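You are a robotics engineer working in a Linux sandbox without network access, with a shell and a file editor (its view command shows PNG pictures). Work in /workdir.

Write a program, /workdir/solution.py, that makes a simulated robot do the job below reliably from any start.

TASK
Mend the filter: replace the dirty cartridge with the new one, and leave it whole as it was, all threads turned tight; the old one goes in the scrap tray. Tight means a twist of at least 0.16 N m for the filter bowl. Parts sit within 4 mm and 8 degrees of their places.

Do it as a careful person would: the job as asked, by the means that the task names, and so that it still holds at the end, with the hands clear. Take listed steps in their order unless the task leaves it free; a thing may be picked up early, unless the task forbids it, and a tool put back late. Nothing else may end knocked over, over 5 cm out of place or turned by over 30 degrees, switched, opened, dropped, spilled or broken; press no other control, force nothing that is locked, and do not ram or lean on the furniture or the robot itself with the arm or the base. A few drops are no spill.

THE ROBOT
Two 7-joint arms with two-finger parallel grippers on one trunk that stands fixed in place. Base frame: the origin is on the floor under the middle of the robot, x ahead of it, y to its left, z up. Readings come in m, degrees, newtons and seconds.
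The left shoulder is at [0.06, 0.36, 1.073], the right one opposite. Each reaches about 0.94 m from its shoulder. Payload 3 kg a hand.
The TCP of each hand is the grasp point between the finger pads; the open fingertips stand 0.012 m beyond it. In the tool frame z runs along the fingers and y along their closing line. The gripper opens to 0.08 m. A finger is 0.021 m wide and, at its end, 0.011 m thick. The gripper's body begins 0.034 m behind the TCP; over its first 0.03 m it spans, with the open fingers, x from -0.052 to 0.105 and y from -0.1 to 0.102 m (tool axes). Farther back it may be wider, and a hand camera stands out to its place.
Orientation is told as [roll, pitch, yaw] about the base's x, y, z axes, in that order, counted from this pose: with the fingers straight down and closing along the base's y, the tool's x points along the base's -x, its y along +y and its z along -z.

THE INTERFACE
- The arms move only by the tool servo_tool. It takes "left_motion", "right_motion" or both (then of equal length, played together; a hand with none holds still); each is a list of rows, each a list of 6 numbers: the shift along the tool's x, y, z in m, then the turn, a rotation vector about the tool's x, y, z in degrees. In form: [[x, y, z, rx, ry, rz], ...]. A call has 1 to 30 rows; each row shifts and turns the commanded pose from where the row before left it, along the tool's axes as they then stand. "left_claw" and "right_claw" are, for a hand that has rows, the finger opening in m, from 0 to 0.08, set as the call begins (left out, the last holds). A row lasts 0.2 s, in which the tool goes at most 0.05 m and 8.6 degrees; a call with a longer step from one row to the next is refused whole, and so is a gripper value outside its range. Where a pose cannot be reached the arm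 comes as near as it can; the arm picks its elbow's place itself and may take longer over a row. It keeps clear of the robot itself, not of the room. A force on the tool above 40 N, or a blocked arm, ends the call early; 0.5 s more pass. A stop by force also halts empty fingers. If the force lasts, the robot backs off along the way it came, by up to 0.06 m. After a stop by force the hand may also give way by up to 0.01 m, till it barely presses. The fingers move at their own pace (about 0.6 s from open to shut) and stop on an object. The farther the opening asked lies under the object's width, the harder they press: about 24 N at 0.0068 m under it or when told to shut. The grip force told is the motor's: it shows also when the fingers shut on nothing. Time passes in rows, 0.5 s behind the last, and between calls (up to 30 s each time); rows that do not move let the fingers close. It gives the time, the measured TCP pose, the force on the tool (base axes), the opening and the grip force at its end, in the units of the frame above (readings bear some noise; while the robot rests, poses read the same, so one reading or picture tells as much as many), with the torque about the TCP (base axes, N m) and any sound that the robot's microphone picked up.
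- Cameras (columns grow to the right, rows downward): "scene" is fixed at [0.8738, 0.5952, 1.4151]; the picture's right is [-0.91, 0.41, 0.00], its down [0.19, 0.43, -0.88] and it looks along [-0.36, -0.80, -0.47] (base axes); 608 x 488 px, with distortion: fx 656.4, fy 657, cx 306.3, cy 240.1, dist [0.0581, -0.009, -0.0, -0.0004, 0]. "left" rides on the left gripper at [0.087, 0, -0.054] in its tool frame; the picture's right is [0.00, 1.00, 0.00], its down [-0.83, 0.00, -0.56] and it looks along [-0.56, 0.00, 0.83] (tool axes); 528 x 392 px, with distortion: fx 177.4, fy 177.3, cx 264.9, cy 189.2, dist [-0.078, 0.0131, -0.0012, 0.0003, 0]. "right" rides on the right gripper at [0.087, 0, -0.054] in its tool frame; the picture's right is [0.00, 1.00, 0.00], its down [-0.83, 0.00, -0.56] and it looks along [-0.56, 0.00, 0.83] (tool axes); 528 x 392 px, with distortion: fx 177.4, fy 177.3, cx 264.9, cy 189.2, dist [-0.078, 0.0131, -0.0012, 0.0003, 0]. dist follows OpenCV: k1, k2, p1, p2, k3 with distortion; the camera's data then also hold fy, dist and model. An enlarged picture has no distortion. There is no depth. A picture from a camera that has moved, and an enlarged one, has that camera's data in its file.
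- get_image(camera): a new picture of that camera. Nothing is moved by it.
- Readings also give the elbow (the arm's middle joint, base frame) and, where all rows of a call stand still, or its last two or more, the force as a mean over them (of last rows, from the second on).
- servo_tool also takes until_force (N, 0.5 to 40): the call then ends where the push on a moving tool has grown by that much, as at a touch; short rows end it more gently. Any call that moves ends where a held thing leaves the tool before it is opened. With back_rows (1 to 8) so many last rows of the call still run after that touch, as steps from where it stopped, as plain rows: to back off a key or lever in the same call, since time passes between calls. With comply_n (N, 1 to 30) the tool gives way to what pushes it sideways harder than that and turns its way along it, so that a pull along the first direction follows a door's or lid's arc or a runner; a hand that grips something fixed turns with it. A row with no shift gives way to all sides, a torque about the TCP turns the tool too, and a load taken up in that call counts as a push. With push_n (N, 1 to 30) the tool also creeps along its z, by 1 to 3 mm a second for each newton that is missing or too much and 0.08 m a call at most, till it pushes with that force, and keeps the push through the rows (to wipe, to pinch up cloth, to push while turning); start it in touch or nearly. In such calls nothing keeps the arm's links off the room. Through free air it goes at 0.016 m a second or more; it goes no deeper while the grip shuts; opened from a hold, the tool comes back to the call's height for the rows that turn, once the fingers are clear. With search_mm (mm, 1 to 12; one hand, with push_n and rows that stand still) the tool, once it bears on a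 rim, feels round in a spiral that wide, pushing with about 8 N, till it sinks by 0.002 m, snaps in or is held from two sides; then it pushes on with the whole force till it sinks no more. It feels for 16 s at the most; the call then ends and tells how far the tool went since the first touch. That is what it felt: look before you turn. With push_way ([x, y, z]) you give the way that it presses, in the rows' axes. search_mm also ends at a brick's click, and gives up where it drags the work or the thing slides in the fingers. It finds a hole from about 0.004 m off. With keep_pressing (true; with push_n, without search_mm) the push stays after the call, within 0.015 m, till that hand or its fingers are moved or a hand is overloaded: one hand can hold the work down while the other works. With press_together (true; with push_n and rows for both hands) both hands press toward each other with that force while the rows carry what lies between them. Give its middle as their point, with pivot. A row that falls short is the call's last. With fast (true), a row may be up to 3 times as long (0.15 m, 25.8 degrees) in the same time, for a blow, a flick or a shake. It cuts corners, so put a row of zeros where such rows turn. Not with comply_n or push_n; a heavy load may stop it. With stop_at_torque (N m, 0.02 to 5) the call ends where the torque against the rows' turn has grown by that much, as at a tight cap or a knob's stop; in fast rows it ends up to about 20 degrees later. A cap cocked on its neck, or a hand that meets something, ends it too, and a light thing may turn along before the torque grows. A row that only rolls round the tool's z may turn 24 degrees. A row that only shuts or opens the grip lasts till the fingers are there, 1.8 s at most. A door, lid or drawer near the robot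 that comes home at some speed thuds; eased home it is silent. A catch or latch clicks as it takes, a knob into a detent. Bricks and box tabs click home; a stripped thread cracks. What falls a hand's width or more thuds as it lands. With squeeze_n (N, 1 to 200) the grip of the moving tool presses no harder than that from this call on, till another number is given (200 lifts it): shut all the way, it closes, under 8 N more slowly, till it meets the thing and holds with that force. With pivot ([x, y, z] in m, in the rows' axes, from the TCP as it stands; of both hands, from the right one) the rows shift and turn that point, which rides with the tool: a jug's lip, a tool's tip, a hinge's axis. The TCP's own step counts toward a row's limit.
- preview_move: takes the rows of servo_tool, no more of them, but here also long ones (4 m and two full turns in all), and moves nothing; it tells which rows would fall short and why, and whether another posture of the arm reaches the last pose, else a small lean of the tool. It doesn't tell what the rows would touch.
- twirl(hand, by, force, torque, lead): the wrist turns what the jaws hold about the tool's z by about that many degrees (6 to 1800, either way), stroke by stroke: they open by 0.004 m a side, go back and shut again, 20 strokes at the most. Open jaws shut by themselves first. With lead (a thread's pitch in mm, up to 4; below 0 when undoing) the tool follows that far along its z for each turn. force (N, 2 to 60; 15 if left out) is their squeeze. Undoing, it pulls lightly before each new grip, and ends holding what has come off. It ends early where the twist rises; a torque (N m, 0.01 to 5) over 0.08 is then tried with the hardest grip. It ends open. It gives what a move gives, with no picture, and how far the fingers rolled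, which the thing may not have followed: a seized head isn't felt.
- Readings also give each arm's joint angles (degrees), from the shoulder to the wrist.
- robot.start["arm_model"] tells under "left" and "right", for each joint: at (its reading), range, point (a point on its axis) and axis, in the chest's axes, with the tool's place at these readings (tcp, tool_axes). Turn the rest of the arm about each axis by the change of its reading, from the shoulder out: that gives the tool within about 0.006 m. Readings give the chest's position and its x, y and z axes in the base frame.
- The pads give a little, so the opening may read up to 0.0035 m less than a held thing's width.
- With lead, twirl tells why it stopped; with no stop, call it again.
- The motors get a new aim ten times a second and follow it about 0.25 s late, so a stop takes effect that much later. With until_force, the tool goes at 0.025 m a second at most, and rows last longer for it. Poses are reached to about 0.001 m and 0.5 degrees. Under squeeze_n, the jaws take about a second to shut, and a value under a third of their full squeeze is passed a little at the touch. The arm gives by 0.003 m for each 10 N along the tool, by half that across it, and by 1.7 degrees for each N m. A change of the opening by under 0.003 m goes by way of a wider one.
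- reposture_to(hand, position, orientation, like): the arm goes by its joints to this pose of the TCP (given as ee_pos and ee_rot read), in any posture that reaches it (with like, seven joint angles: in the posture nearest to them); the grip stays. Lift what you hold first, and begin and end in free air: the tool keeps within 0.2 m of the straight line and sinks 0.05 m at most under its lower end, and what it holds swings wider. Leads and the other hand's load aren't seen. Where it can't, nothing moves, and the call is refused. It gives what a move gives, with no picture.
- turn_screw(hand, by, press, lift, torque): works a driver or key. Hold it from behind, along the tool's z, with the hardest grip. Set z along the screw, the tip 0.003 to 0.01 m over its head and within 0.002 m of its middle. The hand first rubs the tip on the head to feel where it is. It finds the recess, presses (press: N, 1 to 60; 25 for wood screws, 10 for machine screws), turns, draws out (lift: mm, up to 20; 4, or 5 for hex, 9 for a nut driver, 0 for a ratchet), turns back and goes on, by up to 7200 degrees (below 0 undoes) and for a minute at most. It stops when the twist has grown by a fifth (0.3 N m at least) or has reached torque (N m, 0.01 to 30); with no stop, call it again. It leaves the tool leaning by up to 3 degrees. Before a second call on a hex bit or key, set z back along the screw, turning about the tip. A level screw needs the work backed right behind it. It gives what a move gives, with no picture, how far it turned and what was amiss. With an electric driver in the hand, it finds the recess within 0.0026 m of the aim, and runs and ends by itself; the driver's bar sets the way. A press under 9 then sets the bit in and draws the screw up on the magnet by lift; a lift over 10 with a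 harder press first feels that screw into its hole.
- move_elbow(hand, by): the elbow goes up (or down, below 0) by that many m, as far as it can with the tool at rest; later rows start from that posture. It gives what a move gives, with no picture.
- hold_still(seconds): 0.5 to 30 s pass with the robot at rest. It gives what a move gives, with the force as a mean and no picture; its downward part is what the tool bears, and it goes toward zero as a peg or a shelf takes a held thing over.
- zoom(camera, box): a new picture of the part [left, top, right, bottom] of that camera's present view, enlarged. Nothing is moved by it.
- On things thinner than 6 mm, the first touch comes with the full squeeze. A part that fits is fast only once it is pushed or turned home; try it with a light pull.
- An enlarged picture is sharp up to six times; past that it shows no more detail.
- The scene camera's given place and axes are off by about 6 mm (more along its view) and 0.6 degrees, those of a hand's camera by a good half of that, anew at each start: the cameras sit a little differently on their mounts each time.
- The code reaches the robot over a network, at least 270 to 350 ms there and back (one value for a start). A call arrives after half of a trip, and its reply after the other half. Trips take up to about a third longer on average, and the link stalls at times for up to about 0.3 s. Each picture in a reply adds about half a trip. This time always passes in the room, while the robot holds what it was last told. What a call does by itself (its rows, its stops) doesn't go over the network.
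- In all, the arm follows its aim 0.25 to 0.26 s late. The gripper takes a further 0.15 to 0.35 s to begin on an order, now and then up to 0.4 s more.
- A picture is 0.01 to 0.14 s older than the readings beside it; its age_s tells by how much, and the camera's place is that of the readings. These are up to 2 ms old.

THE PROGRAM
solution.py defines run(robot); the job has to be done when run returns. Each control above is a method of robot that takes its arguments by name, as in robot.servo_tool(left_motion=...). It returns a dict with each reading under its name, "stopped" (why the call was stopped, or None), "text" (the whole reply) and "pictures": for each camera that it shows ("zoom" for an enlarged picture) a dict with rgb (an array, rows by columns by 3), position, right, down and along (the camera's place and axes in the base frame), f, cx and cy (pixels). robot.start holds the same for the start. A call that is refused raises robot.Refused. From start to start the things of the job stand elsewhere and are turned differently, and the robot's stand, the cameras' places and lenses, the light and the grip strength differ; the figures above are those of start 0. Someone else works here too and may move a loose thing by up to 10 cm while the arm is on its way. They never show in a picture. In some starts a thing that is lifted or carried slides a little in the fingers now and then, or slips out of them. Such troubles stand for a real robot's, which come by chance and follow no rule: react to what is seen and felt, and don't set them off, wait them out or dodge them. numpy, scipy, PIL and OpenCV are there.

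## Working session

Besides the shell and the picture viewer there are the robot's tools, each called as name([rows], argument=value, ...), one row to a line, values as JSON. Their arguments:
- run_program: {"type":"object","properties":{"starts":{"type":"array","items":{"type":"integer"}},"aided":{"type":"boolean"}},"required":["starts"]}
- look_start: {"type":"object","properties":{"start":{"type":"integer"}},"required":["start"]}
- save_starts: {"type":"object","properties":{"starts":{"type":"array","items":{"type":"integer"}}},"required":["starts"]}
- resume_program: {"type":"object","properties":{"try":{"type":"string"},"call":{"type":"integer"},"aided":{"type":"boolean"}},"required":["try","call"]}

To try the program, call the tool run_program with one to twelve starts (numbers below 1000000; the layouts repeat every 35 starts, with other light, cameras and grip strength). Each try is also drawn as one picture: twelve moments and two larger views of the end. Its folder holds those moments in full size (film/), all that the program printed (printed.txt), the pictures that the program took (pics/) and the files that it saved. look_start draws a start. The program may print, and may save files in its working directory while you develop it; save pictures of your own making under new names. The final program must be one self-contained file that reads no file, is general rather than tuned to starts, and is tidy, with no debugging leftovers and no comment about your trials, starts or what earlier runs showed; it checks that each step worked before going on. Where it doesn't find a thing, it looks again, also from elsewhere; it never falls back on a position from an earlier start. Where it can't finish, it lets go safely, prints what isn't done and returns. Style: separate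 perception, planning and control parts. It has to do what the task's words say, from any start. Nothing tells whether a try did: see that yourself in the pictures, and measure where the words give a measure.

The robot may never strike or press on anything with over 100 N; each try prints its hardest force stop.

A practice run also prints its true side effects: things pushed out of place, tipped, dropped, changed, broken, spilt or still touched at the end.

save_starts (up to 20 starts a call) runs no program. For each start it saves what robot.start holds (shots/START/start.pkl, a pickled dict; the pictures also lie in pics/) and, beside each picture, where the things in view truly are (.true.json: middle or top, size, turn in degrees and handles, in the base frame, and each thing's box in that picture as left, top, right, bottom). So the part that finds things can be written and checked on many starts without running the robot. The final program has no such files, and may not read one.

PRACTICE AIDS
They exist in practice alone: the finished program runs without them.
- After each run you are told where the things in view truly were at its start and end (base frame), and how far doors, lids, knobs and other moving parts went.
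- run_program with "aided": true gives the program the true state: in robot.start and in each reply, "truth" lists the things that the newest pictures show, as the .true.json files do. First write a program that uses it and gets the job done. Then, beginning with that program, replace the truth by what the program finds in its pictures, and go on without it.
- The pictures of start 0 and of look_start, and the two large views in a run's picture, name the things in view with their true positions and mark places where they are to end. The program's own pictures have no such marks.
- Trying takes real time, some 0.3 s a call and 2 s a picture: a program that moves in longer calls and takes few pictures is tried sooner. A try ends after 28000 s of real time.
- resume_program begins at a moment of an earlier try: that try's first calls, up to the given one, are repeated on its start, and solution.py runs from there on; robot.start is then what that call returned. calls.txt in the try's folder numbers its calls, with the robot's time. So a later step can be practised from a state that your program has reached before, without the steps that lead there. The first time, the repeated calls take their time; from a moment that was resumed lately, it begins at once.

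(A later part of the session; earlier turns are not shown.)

```bash
cd /workdir; cat src/c_plan.py src/d_ctl.py
```

```text
# ======================================================================================
# Planning
# ======================================================================================

TOOL_DOWN = np.diag([-1.0, 1.0, -1.0])
SHOULDERS = {"left": np.array([0.06, 0.36, 1.073]), "right": np.array([0.06, -0.36, 1.073])}
WRIST_BACK, WRIST_ASIDE = 0.207, 0.088   # from the TCP to the wrist: along the tool, and across it
ARM_SPAN = 0.705                         # from the shoulder to the wrist, a little short of straight
YAW_SPAN = 135                           # the roll that the last joint has to spare either way
MOST_LEAN = 50
GRASP_LEANS = (0, 6, -6, 14, -14, 22, -22, 32, -32, 42, -42)
WIDEST = 0.08                            # opening of the fingers
TRAVEL_HEIGHT = 0.135                    # of the TCP over the table, about
MARGIN = 0.020                           # kept under a carried part, which may slide in the fingers
ROCKING = 22                             # let go this far from resting, a part rocks into place

# The tilts at which a part may be let go, each with its handicap.
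STANDING = {0: 0, ROCKING / 2: 2, ROCKING: 4}
LYING = {90 + sign * tilt: handicap for tilt, handicap in STANDING.items() for sign in (1, -1)}
RATHER_STANDING = {**STANDING, **{tilt: 30 + handicap for tilt, handicap in LYING.items()}, 180: 90}

# A way to take a part or to put it down. Of its `sequels`, which are hand poses, one has to follow.
Option = namedtuple("Option", "handicap hand opening sequels", defaults=((),))
Spot = namedtuple("Spot", "place handicap", defaults=(0,))


@dataclass(frozen=True)
class HandPose:
    """A place of the TCP, the yaw of the upright hand, and a level rotation vector that then leans it."""
    position: np.ndarray
    yaw: float
    lean: np.ndarray

    @cached_property
    def axes(self):
        return turn(self.lean) @ turn(self.yaw * UP) @ TOOL_DOWN

    def at(self, z):
        return replace(self, position=at_height(self.position, z))

    def shifted(self, by):
        return replace(self, position=self.position + by)

    def backed(self, by):
        return self.shifted(-by * self.axes[:, 2])

    def to_tool(self, pose):
        return replace(pose, centre=(pose.centre - self.position) @ self.axes, axis=pose.axis @ self.axes)

    def to_base(self, pose):
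        return replace(pose, centre=self.position + self.axes @ pose.centre, axis=self.axes @ pose.axis)


def upright(position, yaw):
    return HandPose(position, yaw, np.zeros(3))


def middle_yaw(side, position):
    """The yaw at which the last joint is in the middle of its range."""
    return bearing(position - SHOULDERS[side]) + (45 if side == "right" else -45)


def hand_pose(side, position, axes):
    lean, middle = swing(-UP, axes[:, 2]), middle_yaw(side, position)
    return HandPose(position, middle + wrap(bearing(-turn(-lean) @ axes[:, 0]) - middle), lean)


def is_usable(side, hand):
    return abs(hand.yaw - middle_yaw(side, hand.position)) <= YAW_SPAN and length(hand.lean) <= MOST_LEAN


def rows_between(start, end, step, angle):
    """Rows for servo_tool that lead straight from one hand pose to another."""
    turning = abs(end.yaw - start.yaw) + length(end.lean - start.lean)
    count = int(np.ceil(max(length(end.position - start.position) / step, turning / angle, 1)))
    poses = [HandPose(start.position + share * (end.position - start.position),
                      start.yaw + share * (end.yaw - start.yaw), start.lean + share * (end.lean - start.lean))
             for share in np.linspace(0, 1, count + 1)]
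    return [[*map(float, (after.position - before.position) @ before.axes),
             *map(float, Rotation.from_matrix(before.axes.T @ after.axes).as_rotvec(degrees=True))]
            for before, after in zip(poses, poses[1:])]


def rows_through(poses, step, angle):
    return [row for start, end in zip(poses, poses[1:]) for row in rows_between(start, end, step, angle)]


def wrist_place(side, hand):
    along = hand.axes[:, 2]
    back = hand.position - WRIST_BACK * along
    return back + WRIST_ASIDE * unit(np.cross(along, np.cross(SHOULDERS[side] - back, along)))


def stretch(side, hand):
    """How much farther the wrist is from the shoulder than it should go; below 0 is in easy reach."""
    return length(wrist_place(side, hand) - SHOULDERS[side]) - ARM_SPAN


def outward(side, position):
    """The rotation vector, per degree, that points the fingers away from the shoulder."""
    return unit(np.cross(position - SHOULDERS[side], UP))


def leant_to_reach(side, position, yaw):
    """The hand at a place, with the least outward lean that gets it there."""
    hands = [HandPose(position, yaw, angle * outward(side, position)) for angle in range(0, 31, 3)]
    return next((hand for hand in hands if stretch(side, hand) <= 0), hands[-1])


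def drawn_in(side, hand):
    """The hand, moved toward its shoulder until it is in easy reach."""
    return hand.shifted(max(stretch(side, hand) + 0.01, 0) * unit((SHOULDERS[side] - hand.position) * [1, 1, 0]))


def choose_side(places):
    """The arm that has to stretch least to get to all of the places."""
    return min(SHOULDERS, key=lambda side: max(stretch(side, upright(place, 0)) for place in places))


def hand_boxes(opening):
    """Low and high corners, in tool axes, of boxes that enclose the hand."""
    jaw = opening / 2
    return np.array([[[-0.0105, jaw, -0.008], [0.0105, jaw + 0.015, 0.012]],      # fingertips
                     [[-0.0105, -jaw - 0.015, -0.008], [0.0105, -jaw, 0.012]],
                     [[-0.012, jaw, -0.034], [0.012, jaw + 0.027, -0.008]],       # roots of the fingers
                     [[-0.012, -jaw - 0.027, -0.034], [0.012, -jaw, -0.008]],
                     [[-0.024, -0.102, -0.064], [0.024, 0.102, -0.034]],          # body
                     [[-0.035, -0.102, -0.16], [0.035, 0.102, -0.064]],
                     [[-0.052, -0.022, -0.115], [0.110, 0.022, -0.045]],          # camera and its mount
                     [[-0.060, -0.060, -0.27], [0.060, 0.060, -0.10]]])           # neck


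def overhang(hand, opening, load=None):
    """How far below the TCP the hand reaches, with its load: a shape and its pose in tool axes."""
    boxes, rise = hand_boxes(opening), hand.axes[2]
    lowest = np.minimum(boxes[:, 0] * rise, boxes[:, 1] * rise).sum(axis=1).min()
    if load:
        part = hand.to_base(load[1])
        lowest = min(lowest, part.centre[2] - part.extent(load[0])[2] - hand.position[2])
    return -lowest


def cylinder_points(pose, radius, size):
    ring = heading(np.arange(0, 360, 20))[:, :2] @ np.linalg.svd(pose.axis[None])[2][1:]
    disc = np.vstack([radius * ring, radius / 2 * ring[::2]])
    return (pose.centre + np.linspace(-size / 2, size / 2, 7)[:, None, None] * pose.axis + disc).reshape(-1, 3)


def filter_points(foot, hose_bearing):
    """Points on top of the filter's block, hoses, tabs, neck and peg."""
    tops = [lattice(height * UP, (along, across, 0), 0.006).reshape(-1, 3)
            for along, across, height in ((0.030, 0.030, 0.030), (0.066, 0.006, 0.023), (0.012, 0.048, 0.007))]
    return foot + np.vstack([np.vstack(tops) @ turn(hose_bearing * UP).T,
                             cylinder_points(Pose(0.034 * UP, UP), 0.022, 0.008)[-27:],
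                             cylinder_points(Pose(PEG_HEIGHT / 2 * UP, UP), 0.007, PEG_HEIGHT)[::2]])


def tray_points(tray):
    along = np.linspace(-1, 1, 17)
    edges = [np.stack([along, np.full_like(along, end)], axis=1) for end in (-1, 1)]
    rim = np.vstack(edges + [edge[:, ::-1] for edge in edges]) * tray.half @ tray.axes
    return tray.centre + rim + (TRAY_HEIGHT - TRAY_FLOOR) * UP


def in_tray(tray, pose):
    if not (tray and pose):
        return False
    offset = pose.centre - tray.centre
    return bool(np.all(abs(tray.axes @ offset) < tray.half - 0.01) and offset[2] < 0.035)


class Scene:
    """What an arm has to keep clear of: the table, the known things on it and the clutter about them."""

    def __init__(self, side, table, things, tray, failed):
        """`things` are shapes with their poses; `failed` are hand poses that didn't work out."""
        self.side, self.table, self.tray, self.failed = side, table, tray, failed
        solids = [cylinder_points(pose, shape.radius, shape.length) for shape, pose in things]
        solids += [filter_points(table.foot, table.hose_bearing())] + ([tray_points(tray)] if tray else [])
        self.solids = np.vstack(solids)
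        clutter = table.clutter()
        self.clutter = clutter[(apart(clutter, table.foot) > 0.075) & ~self.over_tray(clutter)]

    def over_tray(self, places):
        if not self.tray:
            return np.zeros(len(places), bool)
        return np.all(abs((places - self.tray.centre) @ self.tray.axes.T) < self.tray.half + 0.015, axis=1)

    def ceiling(self):
        return self.solids[:, 2].max()

    def cost(self, hand, opening):
        """How unwelcome a hand pose is, by what it comes close to; infinite where it can't be."""
        floor = self.table.foot[2]
        stretched = max(stretch(self.side, hand), stretch(self.side, hand.at(floor + TRAVEL_HEIGHT)), 0)
        if hand.position[2] - overhang(hand, opening) < floor + 0.002 or stretched > 0.012:
            return np.inf
        boxes = hand_boxes(opening)

        def gaps(points):
            local = ((points - hand.position) @ hand.axes)[:, None]
            return length(np.maximum(np.maximum(boxes[:, 0] - local, local - boxes[:, 1]), 0))

        distance = apart(self.clutter, hand.position)
        clutter = self.clutter[(distance > CARTRIDGE.radius + 0.008) & (distance < 0.25)]
        fingers = np.sum(gaps(clutter + 0.02 * UP)[:, :2] < 0.006)
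        body = np.sum(gaps(clutter + 0.075 * UP)[:, 4:].min(axis=1) < 0.012)
        solids = gaps(np.vstack([self.solids, self.solids - 0.012 * UP])).min(axis=1)
        low_wrist = max(floor + 0.15 - wrist_place(self.side, hand)[2], 0)
        failures = sum(apart(hand.position, other.position) < 0.02 and np.trace(hand.axes.T @ other.axes) > 2.7
                       for other in self.failed)
        return (30 * max(1 - solids.min() / 0.012, 0) ** 3 + 5 * np.sqrt(np.sum(solids == 0))
                + 0.5 * fingers + 0.03 * body + 200 * low_wrist + 300 * stretched + 15 * failures)

    def ranked(self, options, yaw):
        """Yields the possible options, best first; among equals, those closest to a yaw."""
        queue = sorted((option.handicap + 0.1 * length(option.hand.lean) + 0.01 * abs(option.hand.yaw - yaw),
                        False, index) for index, option in enumerate(options))
        while queue:
            cost, complete, index = heappop(queue)
            option = options[index]
            if complete:
                yield option
            elif np.isfinite(more := self.cost(option.hand, option.opening)):
                later = min((min(self.cost(hand, option.opening), 25) for hand in option.sequels), default=0)
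                heappush(queue, (cost + more + later, True, index))

    def free_spots(self, near, count=20):
        """Roomy spots not far from a place, away from the filter, the table's edge and the limit of reach."""
        room = self.table.room()
        cells, inland, room = (grid[room > 0.03] for grid in (self.table.cells, self.table.inland(), room))
        room = np.minimum(room, cKDTree(self.solids[:, :2]).query(cells[:, :2])[0])
        distance = apart(cells, SHOULDERS[self.side])
        cost = (150 * np.maximum(0.075 - room, 0) + 150 * np.maximum(0.125 - apart(cells, self.table.foot), 0)
                + 240 * np.maximum(0.14 - inland, 0) + 90 * np.maximum(distance - 0.72, 0) + 30 * apart(cells, near))
        cost[(room < 0.035) | (distance > WRIST_ASIDE + ARM_SPAN - 0.01) | self.over_tray(cells)] = np.inf
        spots = []
        while len(spots) < count and np.isfinite(cost).any():
            spots.append(Spot(cells[cost.argmin()], cost.min()))
            cost[apart(cells, spots[-1].place) < 0.03] = np.inf
        return spots


def grip_on(shape, hand, pose):
    """A part's pose in tool axes. A cartridge's top is whichever end is nearer to the palm."""
    grip = hand.to_tool(pose)
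    return replace(grip, axis=-grip.axis) if shape is CARTRIDGE and grip.axis[2] > 0 else grip


def width_in(shape, grip):
    """The part's size between the fingers."""
    return shape.length if abs(grip.axis[1]) > 0.7 else 2 * shape.radius


def opening_for(shape, grip):
    return width_in(shape, grip) + 0.018


def hand_for(shape, grip, spot, yaw, tilt=0.0):
    """The hand pose that rests a held part on a spot at a tilt."""
    righting = swing(upright(spot, yaw).axes @ grip.axis, UP)
    hand = HandPose(np.zeros(3), yaw, righting - tilt * unit(righting))
    part = hand.to_base(grip)
    return hand.shifted(spot + part.extent(shape)[2] * UP - part.centre)


def can_put_down(shape, grip, tilt):
    """Whether the hand stays off the table when it rests a held part on it at a tilt."""
    hand = hand_for(shape, grip, np.zeros(3), 0, tilt)
    return length(hand.lean) <= MOST_LEAN - 4 and hand.position[2] > overhang(hand, opening_for(shape, grip)) + 0.004


def resting_axis(pose):
    """A part's axis, made truly upright or level where it is nearly so."""
    if abs(pose.axis[2]) > 0.975:
        return np.sign(pose.axis[2]) * UP
    return unit(pose.axis * [1, 1, 0]) if abs(pose.axis[2]) < 0.15 else pose.axis


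def hand_along(side, position, closing, along):
    return hand_pose(side, position, np.column_stack([np.cross(closing, along), closing, along]))


def holds(shape, axis):
    """Yields closing lines on a part, each with how far toward its top and how far short of its axis
    the TCP may lie. Taken by its ends, the open bowl has to be held at its rim."""
    level = unit(np.cross(axis, UP + [1e-6, 0, 0]))
    for angle in range(0, 360, 15):
        yield turn(angle * axis) @ level, (-0.012, -0.005, 0.005, 0.012), (0, 0.004, 0.008)
    for end in (1, -1):
        yield end * axis, (0,), (0.016, 0.020) if shape is BOWL else (0, 0.004, 0.008)


def grasps(side, shape, pose, to_stand):
    """Ways to take a part. With `to_stand`, those come first from which it can be put down a quarter
    turn nearer to upright."""
    pose = replace(pose, axis=resting_axis(pose))
    next_tilt = ROCKING + (90 if pose.tilt > 135 else 0)
    options = []
    for (closing, offsets, backs), lean in product(holds(shape, pose.axis), GRASP_LEANS):
        if abs(closing[2]) > 0.52:
            continue
        hand = hand_along(side, pose.centre, closing, turn(lean * closing) @ unit(closing[2] * closing - UP))
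        if not is_usable(side, hand):
            continue
        central = grip_on(shape, hand, pose)
        for offset, back in product(offsets, backs):
            grip = replace(central, centre=back * UP - offset * central.axis)
            if grip.extent(shape)[2] - grip.centre[2] > 0.031:
                continue
            handicap = 400 * abs(offset - 0.005) + 600 * (back - backs[0]) + 4 * abs(grip.axis[1])
            if to_stand and pose.tilt > ROCKING and not can_put_down(shape, grip, next_tilt):
                handicap += 20
            options.append(Option(handicap, hand.shifted(-hand.axes @ grip.centre), opening_for(shape, grip)))
    return options


def righting_grasps(side, shape, place, axis):
    """The plainest ways to take a part that lies on a place so that it can then be stood up."""
    level = unit(axis * [1, 1, 0])
    hands = [hand_along(side, place + (shape.radius + 0.005) * UP + 0.008 * top, way * np.cross(top, UP),
                        unit(-UP - 0.6 * top))
             for top in ((level, -level) if shape is CARTRIDGE else (level,)) for way in (1, -1)]
    return [hand for hand in hands if is_usable(side, hand)]


def placements(side, shape, grip, spots, first_yaw, tilts, to_stand):
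    """Ways to put a held part down. With `to_stand`, a part left lying needs room to be taken again."""
    options = []
    for spot, yaw, tilt in product(spots, first_yaw + np.arange(-270, 271, 15), tilts):
        if abs(yaw - middle_yaw(side, spot.place)) <= YAW_SPAN:
            hand = hand_for(shape, grip, spot.place, yaw, tilt)
            if length(hand.lean) <= MOST_LEAN:
                again = to_stand and tilt in LYING
                sequels = righting_grasps(side, shape, spot.place, hand.axes @ grip.axis) if again else ()
                options.append(Option(tilts[tilt] + spot.handicap, hand, opening_for(shape, grip), sequels))
    return options


# ======================================================================================
# Control
# ======================================================================================

STILL = [[0.0] * 6]
MOST_ROWS = 30


class Arm:
    """One arm with its gripper. Moves start from the measured pose."""

    def __init__(self, robot, side):
        self.robot, self.side = robot, side
        self.least_opening = None   # below this, the fingers have lost what they held
        self.read(robot.start)

    def read(self, reply):
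        self.position = np.array(reply[self.side + "_ee_pos"], float)
        self.axes = Rotation.from_euler("xyz", reply[self.side + "_ee_rot"], degrees=True).as_matrix() @ TOOL_DOWN
        self.opening = reply[self.side + "_opening"]
        self.twist = reply[self.side + "_ft_torque"][2]
        self.pose = hand_pose(self.side, self.position, self.axes)

    def play(self, rows, opening=None, **options):
        """Runs rows, and tells whether a stop that was asked for cut them short."""
        for first in range(0, len(rows), MOST_ROWS):
            call = {self.side + "_motion": rows[first:first + MOST_ROWS], **options}
            if opening is not None:
                call[self.side + "_claw"] = opening
            reply = self.robot.servo_tool(**call)
            self.read(reply)
            if self.least_opening and self.opening < self.least_opening:
                self.least_opening = None
                raise Setback("the part slipped out of the fingers")
            if reply["stopped"]:
                if "asked" not in reply["stopped"]:
                    raise Setback(reply["stopped"])
                return True
        return False

    def can_follow(self, waypoints):
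        rows = rows_through([self.pose, *waypoints], 0.5, 45)
        try:
            return "fall short" not in self.robot.preview_move(**{self.side + "_motion": rows})["text"]
        except self.robot.Refused:
            return False

    def head_for(self, target, opening=None):
        """Moves as near to a pose as the arm gets."""
        step = 0.02 if self.least_opening else 0.035
        self.play(rows_between(self.pose, target, step, 8), opening)

    def move(self, target, opening=None):
        self.head_for(target, opening)
        if length(self.position - target.position) > 0.015:
            raise Setback("the arm fell short of its aim")

    def settle(self, target):
        """Moves to a pose and trims what the joints' friction leaves over."""
        self.move(target)
        for _ in range(3):
            miss = target.position - self.position
            if length(miss[:2]) < 0.0006 and abs(miss[2]) < 0.0015:
                return
            self.move(self.pose.shifted(0.7 * miss))

    def feel(self, waypoints, force, step=0.003):
        """Moves gently through poses, and tells whether a touch stopped it."""
        return self.play(rows_through([self.pose, *waypoints], step, 8), until_force=force)

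    def feel_down(self, depth, force, step=0.003):
        return self.feel([self.pose.shifted(-depth * UP)], force, step)

    def pull_free(self):
        """Pulls lightly at the held part and tells whether it follows; if not, eases off again."""
        start = self.pose
        if not self.feel([start.shifted(0.008 * UP)], 6, 0.002) and self.position[2] > start.position[2] + 0.004:
            return True
        self.move(start)
        return False

    def open(self, opening):
        self.least_opening = None
        self.play(STILL, opening)

    def close_on(self, width):
        self.play(STILL, 0.0)
        if abs(self.opening + 0.002 - width) > 0.005:
            raise Setback("the fingers didn't close on the part")
        self.least_opening = width / 2

    def screw(self, degrees, pitch, **options):
        """Rolls the hand clockwise, as seen from behind it, along a thread."""
        count = int(np.ceil(abs(degrees) / 8))
        return self.play([[0, 0, pitch * degrees / 360 / count, 0, 0, degrees / count]] * count, **options)

    def steady_twist(self):
        """The torque about the vertical, as the mean of a few readings."""
        readings = []
        for _ in range(4):
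            self.read(self.robot.hold_still(seconds=0.5))
            readings.append(self.twist)
        return np.mean(readings)
```

```bash
cd /workdir; sed -n 1,280p src/e_job.py
```

```text
# ======================================================================================
# The job
# ======================================================================================

PITCH = 0.002        # of the bowl's thread
THREAD = 720         # from where it takes hold to tight
STROKE = 185         # one turn of the wrist
MOST_STROKES = 8
TIGHT_TWIST = 0.24   # N m; half as much again as the task asks
MOST_STEPS = 30
MOST_SETBACKS = 12
APPROACH = 0.035     # the last part of the way to a grasp, which goes along the fingers


@dataclass(eq=False)
class Part:
    name: str
    shape: Shape
    pose: Pose = None          # where it was last seen; None if it can't be found
    has_fallen: bool = False   # out of the fingers, and hasn't been taken up since


class Job:
    def __init__(self, robot):
        self.robot = robot
        self.arms = {side: Arm(robot, side) for side in SHOULDERS}
        self.bowl = Part("bowl", BOWL)
        self.old = Part("dirty cartridge", CARTRIDGE)
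        self.new = Part("new cartridge", CARTRIDGE)
        self.arm = self.camera = self.table = self.tray = self.seat = None
        self.held = self.grip = None
        self.thread = "tight"   # or "loose", or "jammed"
        self.screwed = 0        # how far the bowl has been turned on since it was last undone
        self.setbacks = 0
        self.bad_grasps, self.bad_placements = [], []   # hand poses that ended in a setback or got nowhere

    # ---- what is known

    @property
    def parts(self):
        return self.bowl, self.old, self.new

    @property
    def foot(self):
        return self.seat.centre - SEAT_HEIGHT * UP

    def scene(self, without=None):
        things = [(part.shape, part.pose) for part in self.parts if part.pose and part not in (without, self.held)]
        failed = self.bad_placements if self.held else self.bad_grasps
        return Scene(self.arm.side, self.table, things, self.tray, failed)

    def is_seated(self, part):
        """Whether a cartridge is over the peg, or the bowl over the neck, screwed down or not."""
        rise = 0.012 if part is self.bowl else 0.006
        return bool(part.pose and apart(part.pose.centre, self.seat.centre) < 0.007 and part.pose.tilt < 12
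                    and -0.009 < part.pose.centre[2] - self.seat.centre[2] < rise)

    def is_certain(self, part):
        return is_plain(part.pose) or self.is_seated(part)

    def is_scrapped(self):
        return in_tray(self.tray, self.old.pose)

    def needs_retaking(self, part):
        """A part that fell into its place is set down again by hand, as long as there are tries to spare."""
        return part.has_fallen and self.setbacks < MOST_SETBACKS / 2

    def left_to_do(self):
        if self.seat is None or self.table is None:
            return ["finding the filter, and all that follows"]
        done = {"dirty cartridge into the scrap tray": self.is_scrapped(),
                "new cartridge into the filter": self.is_seated(self.new),
                "bowl on and tight": self.is_seated(self.bowl) and self.thread == "tight"}
        return [name for name, is_done in done.items() if not is_done]

    # ---- looking

    def park(self, arm):
        shoulder = SHOULDERS[arm.side]
        arm.head_for(upright(shoulder + [0.34, np.sign(shoulder[1]) * 0.09, 0.13], 0))

    def first_looks(self):
        """Yields cameras that may see the work: the fixed one, then each hand's from several places."""
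        fixed = Camera(self.robot, "scene")
        yield fixed
        for arm in self.arms.values():
            self.park(arm)
        yield fixed
        for side, arm in self.arms.items():
            camera, shoulder = Camera(self.robot, side, arm), SHOULDERS[side]
            for ahead, inward in ((0.55, 0.33), (0.42, 0.33), (0.5, 0.1)):
                arm.head_for(upright(shoulder + [ahead, -np.sign(shoulder[1]) * inward, 0.08], 0))
                yield camera
            self.park(arm)

    def find_filter(self):
        """Finds the closed filter roughly, and the new cartridge if it shows."""
        middle = sum(SHOULDERS.values()) / 2 + [0.6, 0, 0]
        stances = [(UP, lattice(middle - drop * UP, (0.42, 0.5, 0), 0.003)) for drop in np.arange(0.05, 0.36, 0.05)]
        for camera in self.first_looks():
            for guess in camera.guesses(CLOSED_FILTER, [stances]):
                seen = camera.confirm(CLOSED_FILTER, guess, 0.006)
                if seen and seen.tilt < 10:
                    self.camera = camera
                    self.old.pose = self.bowl.pose = self.seat = replace(seen, axis=UP)
                    self.new.pose = self.search(self.new)
                    return
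        raise Failure("the filter is nowhere to be seen")

    def choose_arm(self):
        places = [self.foot + 0.2 * UP] + ([self.new.pose.centre] if self.new.pose else [])
        self.arm = self.arms[choose_side(places)]
        for arm in self.arms.values():
            if arm is not self.arm:
                self.park(arm)
        self.camera = Camera(self.robot, self.arm.side, self.arm)

    def calibrate(self):
        """Looks at the filter from several sides, for its exact place and the hand camera's error."""
        side, sightings = self.arm.side, []
        middle, reach = middle_yaw(side, self.seat.centre), 0.022
        expected = self.seat
        self.arm.head_for(drawn_in(side, upright(self.foot + 0.2 * UP, self.arm.pose.yaw)))
        for yaw, lean in ((100, 10), (45, 28), (0, 0), (-45, 28), (-90, 0), (-60, 14), (20, 14), (75, 0)):
            hand = HandPose(expected.centre, middle + yaw, lean * outward(side, expected.centre))
            self.arm.head_for(drawn_in(side, hand.backed(0.075 if sightings else 0.095)))
            seen = self.camera.confirm(CLOSED_FILTER, expected, reach)
            if seen:
                sightings.append((self.arm.axes, seen.centre))
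                shift, centre, miss = camera_shift(sightings)
                expected, reach = Pose(centre, UP), 0.014
                if len(sightings) >= 5 and miss < 0.0015:
                    self.camera.shift = shift
                    self.old.pose = self.bowl.pose = self.seat = expected
                    self.table = TableMap(self.foot)
                    return
                if len(sightings) >= 5:
                    del sightings[np.argmax([length(place + axes @ shift - centre) for axes, place in sightings])]
        raise Failure("the hand's camera doesn't see the filter plainly")

    def overviews(self):
        """Takes the hand to one high viewpoint after another, and maps the table from each."""
        side = self.arm.side
        ahead = middle_yaw(side, self.foot)
        for back, aside, yaw in ((0.10, 0, 0), (0.02, 0, ahead), (0.02, 0, ahead + np.sign(ahead) * 100),
                                 (0.02, 0, ahead - np.sign(ahead) * 100), (0.2, 0.1, 0), (0.2, -0.1, 0)):
            viewpoint = leant_to_reach(side, self.foot + [-back, aside, 0.21], yaw)
            self.rise(viewpoint)
            self.arm.head_for(viewpoint, WIDEST)
            view = self.camera.whole()
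            self.table.add(view, self.camera.clear_rows())
            yield view

    def confirm(self, part, expected, reach):
        """The part's pose if it is within reach of the expected one, else None."""
        offset = expected.centre - self.seat.centre
        filled = part is self.bowl and length(offset[:2]) < 0.015 and offset[2] < 0.04
        return self.camera.confirm(FILLED_BOWL if filled else part.shape, expected, reach)

    def may_rest(self, part, pose):
        """Whether a pose is on the table or not far above it, and for a cartridge, clear of the other parts."""
        bottom = pose.centre[2] - pose.extent(part.shape)[2] - self.foot[2]
        others = [other for other in self.parts if part not in (other, self.bowl) and self.is_certain(other)]
        return -0.012 < bottom < 0.09 and all(
            length(pose.centre - other.pose.centre) > other.shape.radius + 0.01 for other in others)

    def which_cartridge(self, pose):
        """Tells the cartridge in the latest picture by its pleats, or by where the other one is."""
        brown = pleats_are_brown(self.camera.latest, pose)
        if brown or self.is_certain(self.new):
            return self.old
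        return self.new if brown is False or self.is_certain(self.old) else None

    def search(self, part):
        """Looks for a part anywhere in view, standing or fallen."""
        best = None
        for guess in self.camera.guesses(part.shape, resting_stances(part.shape, self.foot)):
            pose = self.may_rest(part, guess) and self.confirm(part, guess, 0.006)
            if not (pose and self.may_rest(part, pose)):
                continue
            if part is self.bowl:
                other_way = mirrored(BOWL, pose)
                best = best_of(best, pose, self.may_rest(part, other_way) and self.confirm(part, other_way, 0.004))
            elif self.which_cartridge(pose) is part:
                best = best_of(best, pose)
            if is_plain(best):
                break
        return best if best and best.support >= FAIR_SUPPORT else None

    def review(self, parts, least_views=1):
        """Looks from on high until the tray and these parts are plainly seen, or no viewpoint is left."""
        expected, tray = {part: part.pose for part in parts}, None
        for part in parts:
            part.pose = None
        for views, view in enumerate(self.overviews(), 1):
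            if not (tray and tray.whole):
                tray = find_tray(view, self.foot) or tray
            for part in parts:
                if expected[part] and not is_plain(part.pose):
                    part.pose = best_of(part.pose, self.confirm(part, expected[part], 0.014))
            for part in parts:
                if not is_plain(part.pose):
                    part.pose = best_of(part.pose, self.search(part))
            if views >= least_views and tray and all(is_plain(part.pose) for part in parts):
                break
        self.tray = tray

    def check_grip(self):
        """Measures how the held part sits in the fingers, in which it may have slid down."""
        expected = self.arm.pose.to_base(self.grip)
        if expected.tilt < 30:
            slid = replace(expected, centre=expected.centre - 0.010 * UP)
            seen = self.confirm(self.held, slid, (0.006, 0.006, 0.016))
            if seen:
                self.grip = grip_on(self.held.shape, self.arm.pose, seen)

    # ---- moving and handling

    def clear_height(self, *hands):
        """The TCP's height at which the hand and its load pass over everything in these postures."""
        load = self.held and (self.held.shape, self.grip)
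        return self.scene().ceiling() + MARGIN + max(overhang(hand, WIDEST, load) for hand in hands)

    def rise(self, target=None):
        """Goes straight up until the way to a target is clear, allowing for a load that has slid."""
        for _ in range(3):
            here = self.arm.pose
            height = self.clear_height(here, target or here)
            if here.position[2] > height - 0.004:
                return
            top = here.at(height)
            self.arm.move(top if self.arm.can_follow([top]) else drawn_in(self.arm.side, top))
            if self.held:
                self.check_grip()

    def travel(self, target, opening=None):
        """Takes the hand over a pose, or to it if it is high enough."""
        self.rise(target)
        self.arm.move(target.at(max(target.position[2], self.clear_height(self.arm.pose, target))), opening)

    def choose(self, options, without=None):
        """The best option that the arm can travel to."""
        here = self.arm.pose
        for option in islice(self.scene(without).ranked(options, here.yaw), 20):
            height = self.clear_height(here, option.hand)
            if self.arm.can_follow([here.at(height), option.hand.at(height), option.hand]):
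                return option
        raise Setback("no pose of the hand fits there")

    def hover(self, part, to_stand):
        """Brings the open hand over a part, following it if it has moved, and gives the pose to take it in."""
        for _ in range(4):
            expected = part.pose
            grasp = self.choose(grasps(self.arm.side, part.shape, expected, to_stand), without=part)
            self.travel(grasp.hand.backed(APPROACH), grasp.opening)
            part.pose = self.confirm(part, expected, 0.016)
            if not part.pose:
                self.bad_grasps.append(grasp.hand)
                raise Setback(f"the {part.name} doesn't show where it was")
            moved = part.pose.centre - expected.centre
            if abs(resting_axis(part.pose) @ resting_axis(expected)) > 0.995 and length(moved) < 0.006:
                return grasp.hand.shifted(moved)
        raise Setback(f"the {part.name} doesn't keep still")

    def lower_to(self, hand):
        """Lowers the open hand from over a grasp to it, last along the fingers."""
        before = hand.backed(APPROACH)
        self.arm.settle(before.at(self.arm.position[2]))
        if self.arm.feel([before, hand], force=6, step=0.005):
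            raise Setback("the hand met something on its way down")

    def close_on(self, part):
        self.arm.close_on(width_in(part.shape, self.arm.pose.to_tool(part.pose)))
        grip = grip_on(part.shape, self.arm.pose, part.pose)
        self.held, self.grip = part, replace(grip, centre=grip.centre * [1, 0, 1])
        part.has_fallen = False

    def let_go(self):
        part, self.held = self.held, None
        part.pose = self.arm.pose.to_base(self.grip)
```

```bash
cd /workdir; sed -n 281,560p src/e_job.py
```

```text
        self.arm.open(opening_for(part.shape, self.grip))

    def pick(self, part, to_stand=True):
        """Goes down to a part, looks that it is between the fingers, and lifts it."""
        hand = self.hover(part, to_stand)
        self.bad_grasps.append(hand)
        self.lower_to(hand)
        seen = self.confirm(part, part.pose, 0.008)
        if is_plain(seen) and apart(seen.centre, part.pose.centre) > 0.002:
            hand, part.pose = hand.shifted((seen.centre - part.pose.centre) * [1, 1, 0]), seen
        self.arm.settle(hand)
        self.close_on(part)
        if not self.arm.pull_free():
            raise Setback(f"the {part.name} is stuck")
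        self.bad_grasps.pop()
        self.rise()

    def go_over(self, spots, tilts, to_stand=False):
        """Carries the held part over the best of some spots, and gives the pose that rests it there."""
        options = placements(self.arm.side, self.held.shape, self.grip, spots, self.arm.pose.yaw, tilts, to_stand)
        hand = self.choose(options).hand
        self.travel(hand)
        return hand

    def set_down(self, hand):
        """Lowers the held part from over a placement until it rests, lets go, and looks how it stays."""
        part = self.held
        self.bad_placements.append(hand)
        self.arm.move(hand.shifted(0.03 * UP))
        if not self.arm.feel_down(0.042, force=4):
            raise Setback(f"nothing bore the {part.name}")
        self.bad_placements.pop()
        self.let_go()
        self.rise()
        self.expect(part, part.pose)

    def expect(self, part, pose):
        """Looks whether a part has come to rest as meant, and where it is if not."""
        seen = self.confirm(part, pose, 0.012)
        part.pose = seen or pose
        if not seen or abs(seen.axis @ pose.axis) < 0.99:
            self.review([part])

    def put_aside(self):
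        """Puts the held part on a free spot of the table, as upright as the grip allows."""
        part = self.held
        hand = self.go_over(self.scene().free_spots(self.arm.position), RATHER_STANDING, to_stand=True)
        self.set_down(hand)
        if part.pose and part.pose.tilt > ROCKING:
            self.bad_placements.append(hand)

    def align(self, hand, bottom):
        """Holds the part upright over the filter's axis with its lower end at a height."""
        part, spot = self.held, at_height(self.foot, bottom)
        for _ in range(5):
            self.check_grip()
            pose = self.arm.pose.to_base(self.grip)
            lower_end = pose.centre - part.shape.length / 2 * pose.axis
            if apart(lower_end, spot) < 0.001 and abs(lower_end[2] - bottom) < 0.004 and pose.tilt < 2:
                return
            self.arm.settle(hand_for(part.shape, self.grip, spot, hand.yaw))
        if apart(lower_end, spot) > 0.003:
            raise Setback(f"the {part.name} won't line up with the filter")

    def lower_onto_filter(self, force):
        """Lowers the held part until it rests, and tells how far above its place that is."""
        over = self.arm.pose.to_base(self.grip).centre[2] - self.seat.centre[2]
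        if not self.arm.feel_down(over + 0.012, force, step=0.002):
            raise Setback(f"the {self.held.name} didn't come to rest on the filter")
        self.check_grip()
        return self.arm.pose.to_base(self.grip).centre[2] - self.seat.centre[2]

    def grip_bowl(self, yaw):
        """Takes hold of the bowl where it sits on the neck, ready for a stroke."""
        self.bowl.pose = Pose(at_height(self.foot, self.bowl.pose.centre[2]), UP)
        hand = upright(self.bowl.pose.centre + 0.005 * UP, yaw)
        if length(self.arm.position - hand.position) > 0.005:
            self.travel(hand, WIDEST)
            self.lower_to(hand)
        self.arm.settle(hand)
        self.close_on(self.bowl)

    # ---- the steps

    def take_off_bowl(self):
        start = middle_yaw(self.arm.side, self.foot) - STROKE / 2
        for _ in range(MOST_STROKES):
            self.grip_bowl(start)
            self.thread, self.screwed = "loose", 0
            if self.arm.screw(-STROKE, PITCH, stop_at_torque=0.8):
                self.rock_loose()
            if self.arm.pull_free():
                self.rise()
                self.put_aside()
                return
            self.let_go()
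        raise Failure("the bowl doesn't come off")

    def rock_loose(self):
        """Frees a bowl that binds at the start of its thread, by turning it in a little and back."""
        self.arm.screw(20, PITCH, stop_at_torque=0.15)
        if self.arm.screw(-45, PITCH, stop_at_torque=0.8):
            raise Failure("the bowl is seized")

    def move_aside(self, part):
        """Takes a part that has fallen or is in the way to a free spot, and turns it toward upright."""
        self.pick(part)
        self.put_aside()

    def scrap_old(self):
        self.pick(self.old, to_stand=False)
        for _ in range(3):
            hand = self.go_over([Spot(self.tray.centre)], {**STANDING, **LYING})
            expected, self.tray = self.tray, find_tray(self.camera.whole(), self.foot)
            if not self.tray:
                break
            if apart(self.tray.centre, expected.centre) < 0.015:
                self.set_down(hand)
                return
        raise Setback("the tray is no longer where it was")

    def seat_new(self):
        self.pick(self.new)
        hand = self.go_over([Spot(self.seat.centre - CARTRIDGE.length / 2 * UP)], {0: 0})
        for _ in range(3):
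            self.align(hand, self.foot[2] + PEG_HEIGHT + 0.008)
            if self.lower_onto_filter(force=7) < 0.010:
                self.let_go()
                self.rise()
                self.expect(self.new, self.seat)
                return
            self.arm.move(self.arm.pose.shifted(0.015 * UP))
        raise Setback("the new cartridge doesn't go over the peg")

    def put_on_bowl(self):
        self.pick(self.bowl)
        hand = self.go_over([Spot(self.seat.centre - BOWL.length / 2 * UP)], {0: 0})
        self.align(hand, self.seat.centre[2] + CARTRIDGE.length / 2 + 0.008)
        for _ in range(3):
            self.align(hand, self.foot[2] + PEG_HEIGHT - 0.004)
            if self.lower_onto_filter(force=5) < 0.0065 or not self.arm.pull_free():
                self.let_go()
                self.rise()
                self.expect(self.bowl, self.bowl.pose)
                self.expect(self.new, self.seat)
                return
        raise Setback("the bowl doesn't go over the neck")

    def tighten_bowl(self):
        start = middle_yaw(self.arm.side, self.foot) + STROKE / 2
        for _ in range(MOST_STROKES):
            self.grip_bowl(start)
            snug = self.arm.screw(STROKE, PITCH, stop_at_torque=0.15)
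            self.screwed += start - self.arm.pose.yaw
            cocked = snug and self.screwed < THREAD - STROKE
            tight = snug and not cocked and self.draw_up()
            self.let_go()
            if tight or cocked:
                break
        self.thread = "tight" if tight else "jammed"
        self.rise()
        self.expect(self.bowl, self.seat)

    def draw_up(self):
        """Turns the snug bowl on in small steps, and tells whether it got tight."""
        for _ in range(12):
            self.arm.screw(2.5, PITCH)
            if self.arm.steady_twist() >= TIGHT_TWIST:
                return True
        return False

    # ---- the order of the steps

    def next_step(self):
        """The step that is due by what has been seen, or None if none is."""
        for part in (self.bowl, self.new):
            if not part.pose:
                raise Failure(f"the {part.name} can't be found")
        if self.old.pose and not self.tray:
            raise Failure("the scrap tray can't be found")
        if self.is_seated(self.bowl):
            if self.is_seated(self.old) or not self.is_seated(self.new) or self.thread == "jammed":
                return self.take_off_bowl
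        elif (self.bowl.pose.tilt > ROCKING or apart(self.bowl.pose.centre, self.foot) < 0.05
              or in_tray(self.tray, self.bowl.pose)):
            return lambda: self.move_aside(self.bowl)
        if self.old.pose and (not self.is_scrapped() or self.needs_retaking(self.old)):
            return self.scrap_old
        if not self.is_seated(self.new) or self.needs_retaking(self.new):
            return self.seat_new if self.new.pose.tilt <= ROCKING else lambda: self.move_aside(self.new)
        if not self.is_seated(self.bowl):
            return self.put_on_bowl
        return None if self.thread == "tight" else self.tighten_bowl

    def make_safe(self):
        """Puts down what the hand holds, and takes the hand up out of the way."""
        if self.held and not self.arm.least_opening:
            self.held.has_fallen = True
            self.held.pose, self.held = self.arm.pose.to_base(self.grip), None
        if self.held and not self.arm.pull_free():
            self.let_go()
        if self.held:
            self.rise()
            self.put_aside()
        else:
            self.arm.open(min(self.arm.opening + 0.006, WIDEST))
        self.rise()

    def work(self):
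        self.find_filter()
        self.choose_arm()
        self.calibrate()
        self.review([self.new], least_views=3)
        reviewed = False
        for _ in range(MOST_STEPS):
            try:
                step = self.next_step()
                if step:
                    reviewed = False
                    step()
                    continue
                if reviewed:
                    return
                self.review(self.parts)
                reviewed = True
            except Setback as setback:
                print(f"Setback: {setback}.")
                self.setbacks += 1
                if self.setbacks > MOST_SETBACKS:
                    break
                self.recover()
        raise Failure("the job isn't getting anywhere")

    def recover(self):
        for _ in range(3):
            try:
                self.make_safe()
                self.review(self.parts)
                return
            except Setback as setback:
                print(f"Setback: {setback}.")
        raise Failure("the hand can't get clear")

    def give_up(self):
        """Leaves what the hand holds on a free spot, or failing that on whatever is under it."""
        try:
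            self.make_safe()
        except Setback:
            if self.held and self.arm.least_opening:
                self.arm.feel_down(self.arm.position[2] - self.foot[2], force=4)
                self.let_go()
            self.make_safe()


def run(robot):
    job = Job(robot)
    try:
        job.work()
    except (Setback, Failure, robot.Refused) as trouble:
        print(f"Stopped: {trouble}.")
        if job.table:
            try:
                job.give_up()
            except (Setback, robot.Refused) as further:
                print(f"Stopped: {further}.")
    undone = job.left_to_do()
    print("Not done: " + "; ".join(undone) + "." if undone else "The filter is mended.")
```

run_program(starts=[2000,2001,2002,2003,2004,2005,2006,2007,2008,2009,2010,2011], aided=false)

```text
start 2000: the program ran to its end; ended at 453 s after 219 calls; force stops 0; side effects: none; picture: runs/034_start2000/film.png
truly, at the start (base frame, m): cartridge middle [0.727, -0.17, 0.872], turned -34.0 degrees; filter bowl middle [0.79, -0.115, 0.91], turned -90.0 degrees; dirty cartridge middle [0.79, -0.115, 0.91], turned -90.0 degrees; scrap top [0.63, -0.129, 0.854], turned -97.0 degrees; blue t-shirt middle [0.682, 0.169, 0.876]; scrap tray middle [0.63, -0.129, 0.861], turned -97.0 degrees
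truly, at the end (base frame, m): cartridge middle [0.791, -0.115, 0.91], turned -33.0 degrees; filter bowl middle [0.79, -0.115, 0.91], turned -107.0 degrees; dirty cartridge middle [0.63, -0.13, 0.876], turned -66.0 degrees; scrap top [0.63, -0.129, 0.854], turned -97.0 degrees; scrap tray middle [0.63, -0.129, 0.861], turned -97.0 degrees; blue t-shirt middle [0.682, 0.169, 0.876]
Setback: the bowl doesn't show where it was.
The filter is mended.

start 2001: the program ran to its end; ended at 444 s after 209 calls; force stops 0; side effects: none; picture: runs/034_start2001/film.png
truly, at the start (base frame, m): cartridge middle [0.564, 0.05, 0.872], turned 164.0 degrees; filter bowl middle [0.74, -0.015, 0.91], turned -90.0 degrees; dirty cartridge middle [0.74, -0.015, 0.91], turned -90.0 degrees; scrap top [0.595, -0.063, 0.854], turned -89.0 degrees; blue t-shirt middle [0.632, 0.269, 0.876]; scrap tray middle [0.595, -0.063, 0.861], turned -89.0 degrees; cup pallet middle [0.85, 0.445, 0.875], turned -90.0 degrees
truly, at the end (base frame, m): cartridge middle [0.739, -0.014, 0.91], turned 165.0 degrees; filter bowl middle [0.74, -0.015, 0.91], turned -60.0 degrees; dirty cartridge middle [0.594, -0.063, 0.876], turned -87.0 degrees; scrap top [0.595, -0.063, 0.854], turned -89.0 degrees; scrap tray middle [0.595, -0.063, 0.861], turned -89.0 degrees; blue t-shirt middle [0.632, 0.269, 0.876]
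The filter is mended.

start 2002: the program ran to its end; ended at 419 s after 205 calls; force stops 0; side effects: none; picture: runs/034_start2002/film.png
truly, at the start (base frame, m): cartridge middle [0.71, 0.018, 0.872], turned 112.0 degrees; filter bowl middle [0.69, -0.115, 0.91], turned -90.0 degrees; dirty cartridge middle [0.69, -0.115, 0.91], turned -90.0 degrees; scrap top [0.549, -0.114, 0.854], turned -34.0 degrees; blue t-shirt middle [0.582, 0.169, 0.876]; scrap tray middle [0.549, -0.114, 0.861], turned -34.0 degrees; cup pallet middle [0.8, 0.345, 0.875], turned -90.0 degrees
truly, at the end (base frame, m): cartridge middle [0.689, -0.114, 0.91], turned 112.0 degrees; filter bowl middle [0.69, -0.115, 0.91], turned -154.0 degrees; dirty cartridge middle [0.55, -0.115, 0.876], turned -90.0 degrees; scrap top [0.549, -0.114, 0.854], turned -34.0 degrees; scrap tray middle [0.549, -0.114, 0.861], turned -34.0 degrees; blue t-shirt middle [0.582, 0.169, 0.876]
The filter is mended.

start 2003: the program ran to its end; ended at 409 s after 189 calls; force stops 0; side effects: none; picture: runs/034_start2003/film.png
truly, at the start (base frame, m): cartridge middle [0.668, 0.171, 0.872], turned 73.0 degrees; filter bowl middle [0.74, 0.085, 0.91], turned -90.0 degrees; dirty cartridge middle [0.74, 0.085, 0.91], turned -90.0 degrees; scrap top [0.605, 0.034, 0.854], turned -91.0 degrees; blue t-shirt middle [0.633, 0.369, 0.876]; scrap tray middle [0.605, 0.034, 0.861], turned -91.0 degrees
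truly, at the end (base frame, m): cartridge middle [0.741, 0.085, 0.91], turned 73.0 degrees; filter bowl middle [0.74, 0.085, 0.91], turned -95.0 degrees; dirty cartridge middle [0.605, 0.034, 0.876], turned -60.0 degrees; scrap top [0.605, 0.034, 0.854], turned -91.0 degrees; scrap tray middle [0.605, 0.034, 0.861], turned -91.0 degrees; blue t-shirt middle [0.633, 0.369, 0.876]
The filter is mended.

start 2004: the program ran to its end; ended at 449 s after 211 calls; force stops 0; side effects: none; picture: runs/034_start2004/film.png
truly, at the start (base frame, m): cartridge middle [0.744, 0.107, 0.872], turned 22.0 degrees; filter bowl middle [0.69, -0.015, 0.91], turned -90.0 degrees; dirty cartridge middle [0.69, -0.015, 0.91], turned -90.0 degrees; scrap top [0.535, -0.01, 0.854], turned -75.0 degrees; blue t-shirt middle [0.582, 0.269, 0.876]; scrap tray middle [0.535, -0.01, 0.861], turned -75.0 degrees; cup pallet middle [0.8, 0.445, 0.875], turned -90.0 degrees
truly, at the end (base frame, m): cartridge middle [0.69, -0.016, 0.91], turned 22.0 degrees; filter bowl middle [0.69, -0.015, 0.91], turned -40.0 degrees; dirty cartridge middle [0.533, -0.011, 0.876], turned -90.0 degrees; scrap top [0.535, -0.01, 0.854], turned -75.0 degrees; scrap tray middle [0.535, -0.01, 0.861], turned -75.0 degrees; blue t-shirt middle [0.582, 0.269, 0.876]
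Setback: the bowl doesn't show where it was.
The filter is mended.

start 2005: the program ran to its end; ended at 433 s after 210 calls; force stops 0; side effects: none; picture: runs/034_start2005/film.png
truly, at the start (base frame, m): cartridge middle [0.692, -0.023, 0.872], turned -111.0 degrees; filter bowl middle [0.69, -0.115, 0.91], turned -90.0 degrees; dirty cartridge middle [0.69, -0.115, 0.91], turned -90.0 degrees; scrap top [0.53, -0.125, 0.854], turned 16.0 degrees; blue t-shirt middle [0.582, 0.169, 0.876]; scrap tray middle [0.53, -0.125, 0.861], turned 16.0 degrees; cup pallet middle [0.8, 0.345, 0.875], turned -90.0 degrees
truly, at the end (base frame, m): cartridge middle [0.69, -0.116, 0.91], turned -111.0 degrees; filter bowl middle [0.69, -0.115, 0.91], turned -77.0 degrees; dirty cartridge middle [0.529, -0.124, 0.876], turned -90.0 degrees; scrap top [0.53, -0.125, 0.854], turned 16.0 degrees; scrap tray middle [0.53, -0.125, 0.861], turned 16.0 degrees; blue t-shirt middle [0.582, 0.169, 0.876]
The filter is mended.

start 2006: the program ran to its end; ended at 424 s after 198 calls; force stops 0; side effects: none; picture: runs/034_start2006/film.png
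truly, at the start (base frame, m): cartridge middle [0.55, 0.12, 0.872], turned -161.0 degrees; filter bowl middle [0.69, 0.035, 0.91], turned -90.0 degrees; dirty cartridge middle [0.69, 0.035, 0.91], turned -90.0 degrees; scrap top [0.532, -0.021, 0.854], turned 70.0 degrees; blue t-shirt middle [0.583, 0.319, 0.876]; scrap tray middle [0.532, -0.021, 0.861], turned 70.0 degrees; cup pallet middle [0.8, 0.495, 0.875], turned -90.0 degrees
truly, at the end (base frame, m): cartridge middle [0.691, 0.034, 0.91], turned -160.0 degrees; filter bowl middle [0.69, 0.035, 0.91], turned -81.0 degrees; dirty cartridge middle [0.53, -0.023, 0.876], turned -90.0 degrees; scrap top [0.532, -0.021, 0.854], turned 70.0 degrees; scrap tray middle [0.532, -0.021, 0.861], turned 70.0 degrees; blue t-shirt middle [0.583, 0.319, 0.876]
The filter is mended.

start 2007: the program ran to its end; ended at 411 s after 197 calls; force stops 0; side effects: none; picture: runs/034_start2007/film.png
truly, at the start (base frame, m): cartridge middle [0.761, 0.141, 0.872], turned -180.0 degrees; filter bowl middle [0.69, 0.035, 0.91], turned -90.0 degrees; dirty cartridge middle [0.69, 0.035, 0.91], turned -90.0 degrees; scrap top [0.526, 0.065, 0.854], turned -73.0 degrees; blue t-shirt middle [0.583, 0.319, 0.876]; scrap tray middle [0.526, 0.065, 0.861], turned -73.0 degrees
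truly, at the end (base frame, m): cartridge middle [0.69, 0.036, 0.91], turned -180.0 degrees; filter bowl middle [0.69, 0.035, 0.91], turned -33.0 degrees; dirty cartridge middle [0.525, 0.063, 0.876], turned -105.0 degrees; scrap top [0.526, 0.065, 0.854], turned -73.0 degrees; scrap tray middle [0.526, 0.065, 0.861], turned -73.0 degrees; blue t-shirt middle [0.583, 0.319, 0.876]
The filter is mended.

start 2008: the program ran to its end; ended at 420 s after 199 calls; force stops 0; side effects: none; picture: runs/034_start2008/film.png
truly, at the start (base frame, m): cartridge middle [0.578, -0.105, 0.872], turned 150.0 degrees; filter bowl middle [0.64, -0.015, 0.91], turned -90.0 degrees; dirty cartridge middle [0.64, -0.015, 0.91], turned -90.0 degrees; scrap top [0.52, 0.06, 0.854], turned -13.0 degrees; blue t-shirt middle [0.532, 0.269, 0.876]; scrap tray middle [0.52, 0.06, 0.861], turned -13.0 degrees; cup pallet middle [0.75, 0.445, 0.875], turned -90.0 degrees
truly, at the end (base frame, m): cartridge middle [0.639, -0.015, 0.91], turned 150.0 degrees; filter bowl middle [0.64, -0.015, 0.91], turned -71.0 degrees; dirty cartridge middle [0.515, 0.06, 0.876], turned -171.0 degrees; scrap top [0.52, 0.06, 0.854], turned -13.0 degrees; scrap tray middle [0.52, 0.06, 0.861], turned -13.0 degrees; blue t-shirt middle [0.532, 0.269, 0.876]
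The filter is mended.

start 2009: the program ran to its end; ended at 398 s after 189 calls; force stops 0; side effects: none; picture: runs/034_start2009/film.png
truly, at the start (base frame, m): cartridge middle [0.673, 0.092, 0.872], turned -53.0 degrees; filter bowl middle [0.64, -0.015, 0.91], turned -90.0 degrees; dirty cartridge middle [0.64, -0.015, 0.91], turned -90.0 degrees; scrap top [0.512, 0.046, 0.854], turned -93.0 degrees; blue t-shirt middle [0.532, 0.269, 0.876]; scrap tray middle [0.512, 0.046, 0.861], turned -93.0 degrees; cup pallet middle [0.75, 0.445, 0.875], turned -90.0 degrees
truly, at the end (base frame, m): cartridge middle [0.64, -0.015, 0.91], turned -55.0 degrees; filter bowl middle [0.64, -0.015, 0.91], turned -80.0 degrees; dirty cartridge middle [0.512, 0.044, 0.876], turned -80.0 degrees; scrap top [0.512, 0.046, 0.854], turned -93.0 degrees; scrap tray middle [0.512, 0.046, 0.861], turned -93.0 degrees; blue t-shirt middle [0.532, 0.269, 0.876]
The filter is mended.

start 2010: the program ran to its end; ended at 424 s after 202 calls; force stops 0; side effects: none; picture: runs/034_start2010/film.png
truly, at the start (base frame, m): cartridge middle [0.716, 0.071, 0.872], turned -25.0 degrees; filter bowl middle [0.79, -0.065, 0.91], turned -90.0 degrees; dirty cartridge middle [0.79, -0.065, 0.91], turned -90.0 degrees; scrap top [0.631, -0.109, 0.854], turned -103.0 degrees; blue t-shirt middle [0.682, 0.219, 0.876]; scrap tray middle [0.631, -0.109, 0.861], turned -103.0 degrees
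truly, at the end (base frame, m): cartridge middle [0.79, -0.065, 0.91], turned -39.0 degrees; filter bowl middle [0.79, -0.065, 0.91], turned -111.0 degrees; dirty cartridge middle [0.63, -0.109, 0.876], turned -45.0 degrees; scrap top [0.631, -0.109, 0.854], turned -103.0 degrees; scrap tray middle [0.631, -0.109, 0.861], turned -103.0 degrees; blue t-shirt middle [0.682, 0.219, 0.876]
The filter is mended.

start 2011: the program ran to its end; ended at 430 s after 212 calls; force stops 0; side effects: none; picture: runs/034_start2011/film.png
truly, at the start (base frame, m): cartridge middle [0.829, 0.1, 0.872], turned -154.0 degrees; filter bowl middle [0.74, 0.035, 0.91], turned -90.0 degrees; dirty cartridge middle [0.74, 0.035, 0.91], turned -90.0 degrees; scrap top [0.601, 0.018, 0.854], turned -96.0 degrees; blue t-shirt middle [0.633, 0.319, 0.876]; scrap tray middle [0.601, 0.018, 0.861], turned -96.0 degrees
truly, at the end (base frame, m): cartridge middle [0.74, 0.035, 0.91], turned -153.0 degrees; filter bowl middle [0.74, 0.035, 0.91], turned -19.0 degrees; dirty cartridge middle [0.601, 0.019, 0.876], turned -105.0 degrees; scrap top [0.601, 0.018, 0.854], turned -96.0 degrees; scrap tray middle [0.601, 0.018, 0.861], turned -96.0 degrees; blue t-shirt middle [0.633, 0.319, 0.876]
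The filter is mended.
```

```bash
cd /workdir; ls runs/034_start2000; tail -n 32 runs/034_start2000/calls.txt | cut -c1-220; cat runs/034_start2000/printed.txt
```

```text
calls.txt
film
film.png
pics
printed.txt
solution.py
188 405.6 s servo_tool
189 407.6 s servo_tool
190 412.6 s servo_tool
191 414.4 s servo_tool
192 415.7 s hold_still
193 417.0 s hold_still
194 418.4 s hold_still
195 419.7 s hold_still
196 421.5 s servo_tool
197 422.8 s hold_still
198 424.2 s hold_still
199 425.6 s hold_still
200 426.9 s hold_still
201 428.0 s servo_tool
202 429.3 s hold_still
203 430.7 s hold_still
204 432.1 s hold_still
205 433.4 s hold_still
206 434.6 s servo_tool
207 435.9 s hold_still
208 437.3 s hold_still
209 438.6 s hold_still
210 440.0 s hold_still
211 442.2 s servo_tool
212 442.6 s preview_move
213 443.8 s servo_tool
214 444.2 s zoom
215 447.8 s servo_tool
216 448.2 s get_image
217 448.7 s zoom
218 450.5 s zoom
219 453.1 s zoom
Setback: the bowl doesn't show where it was.
The filter is mended.
```

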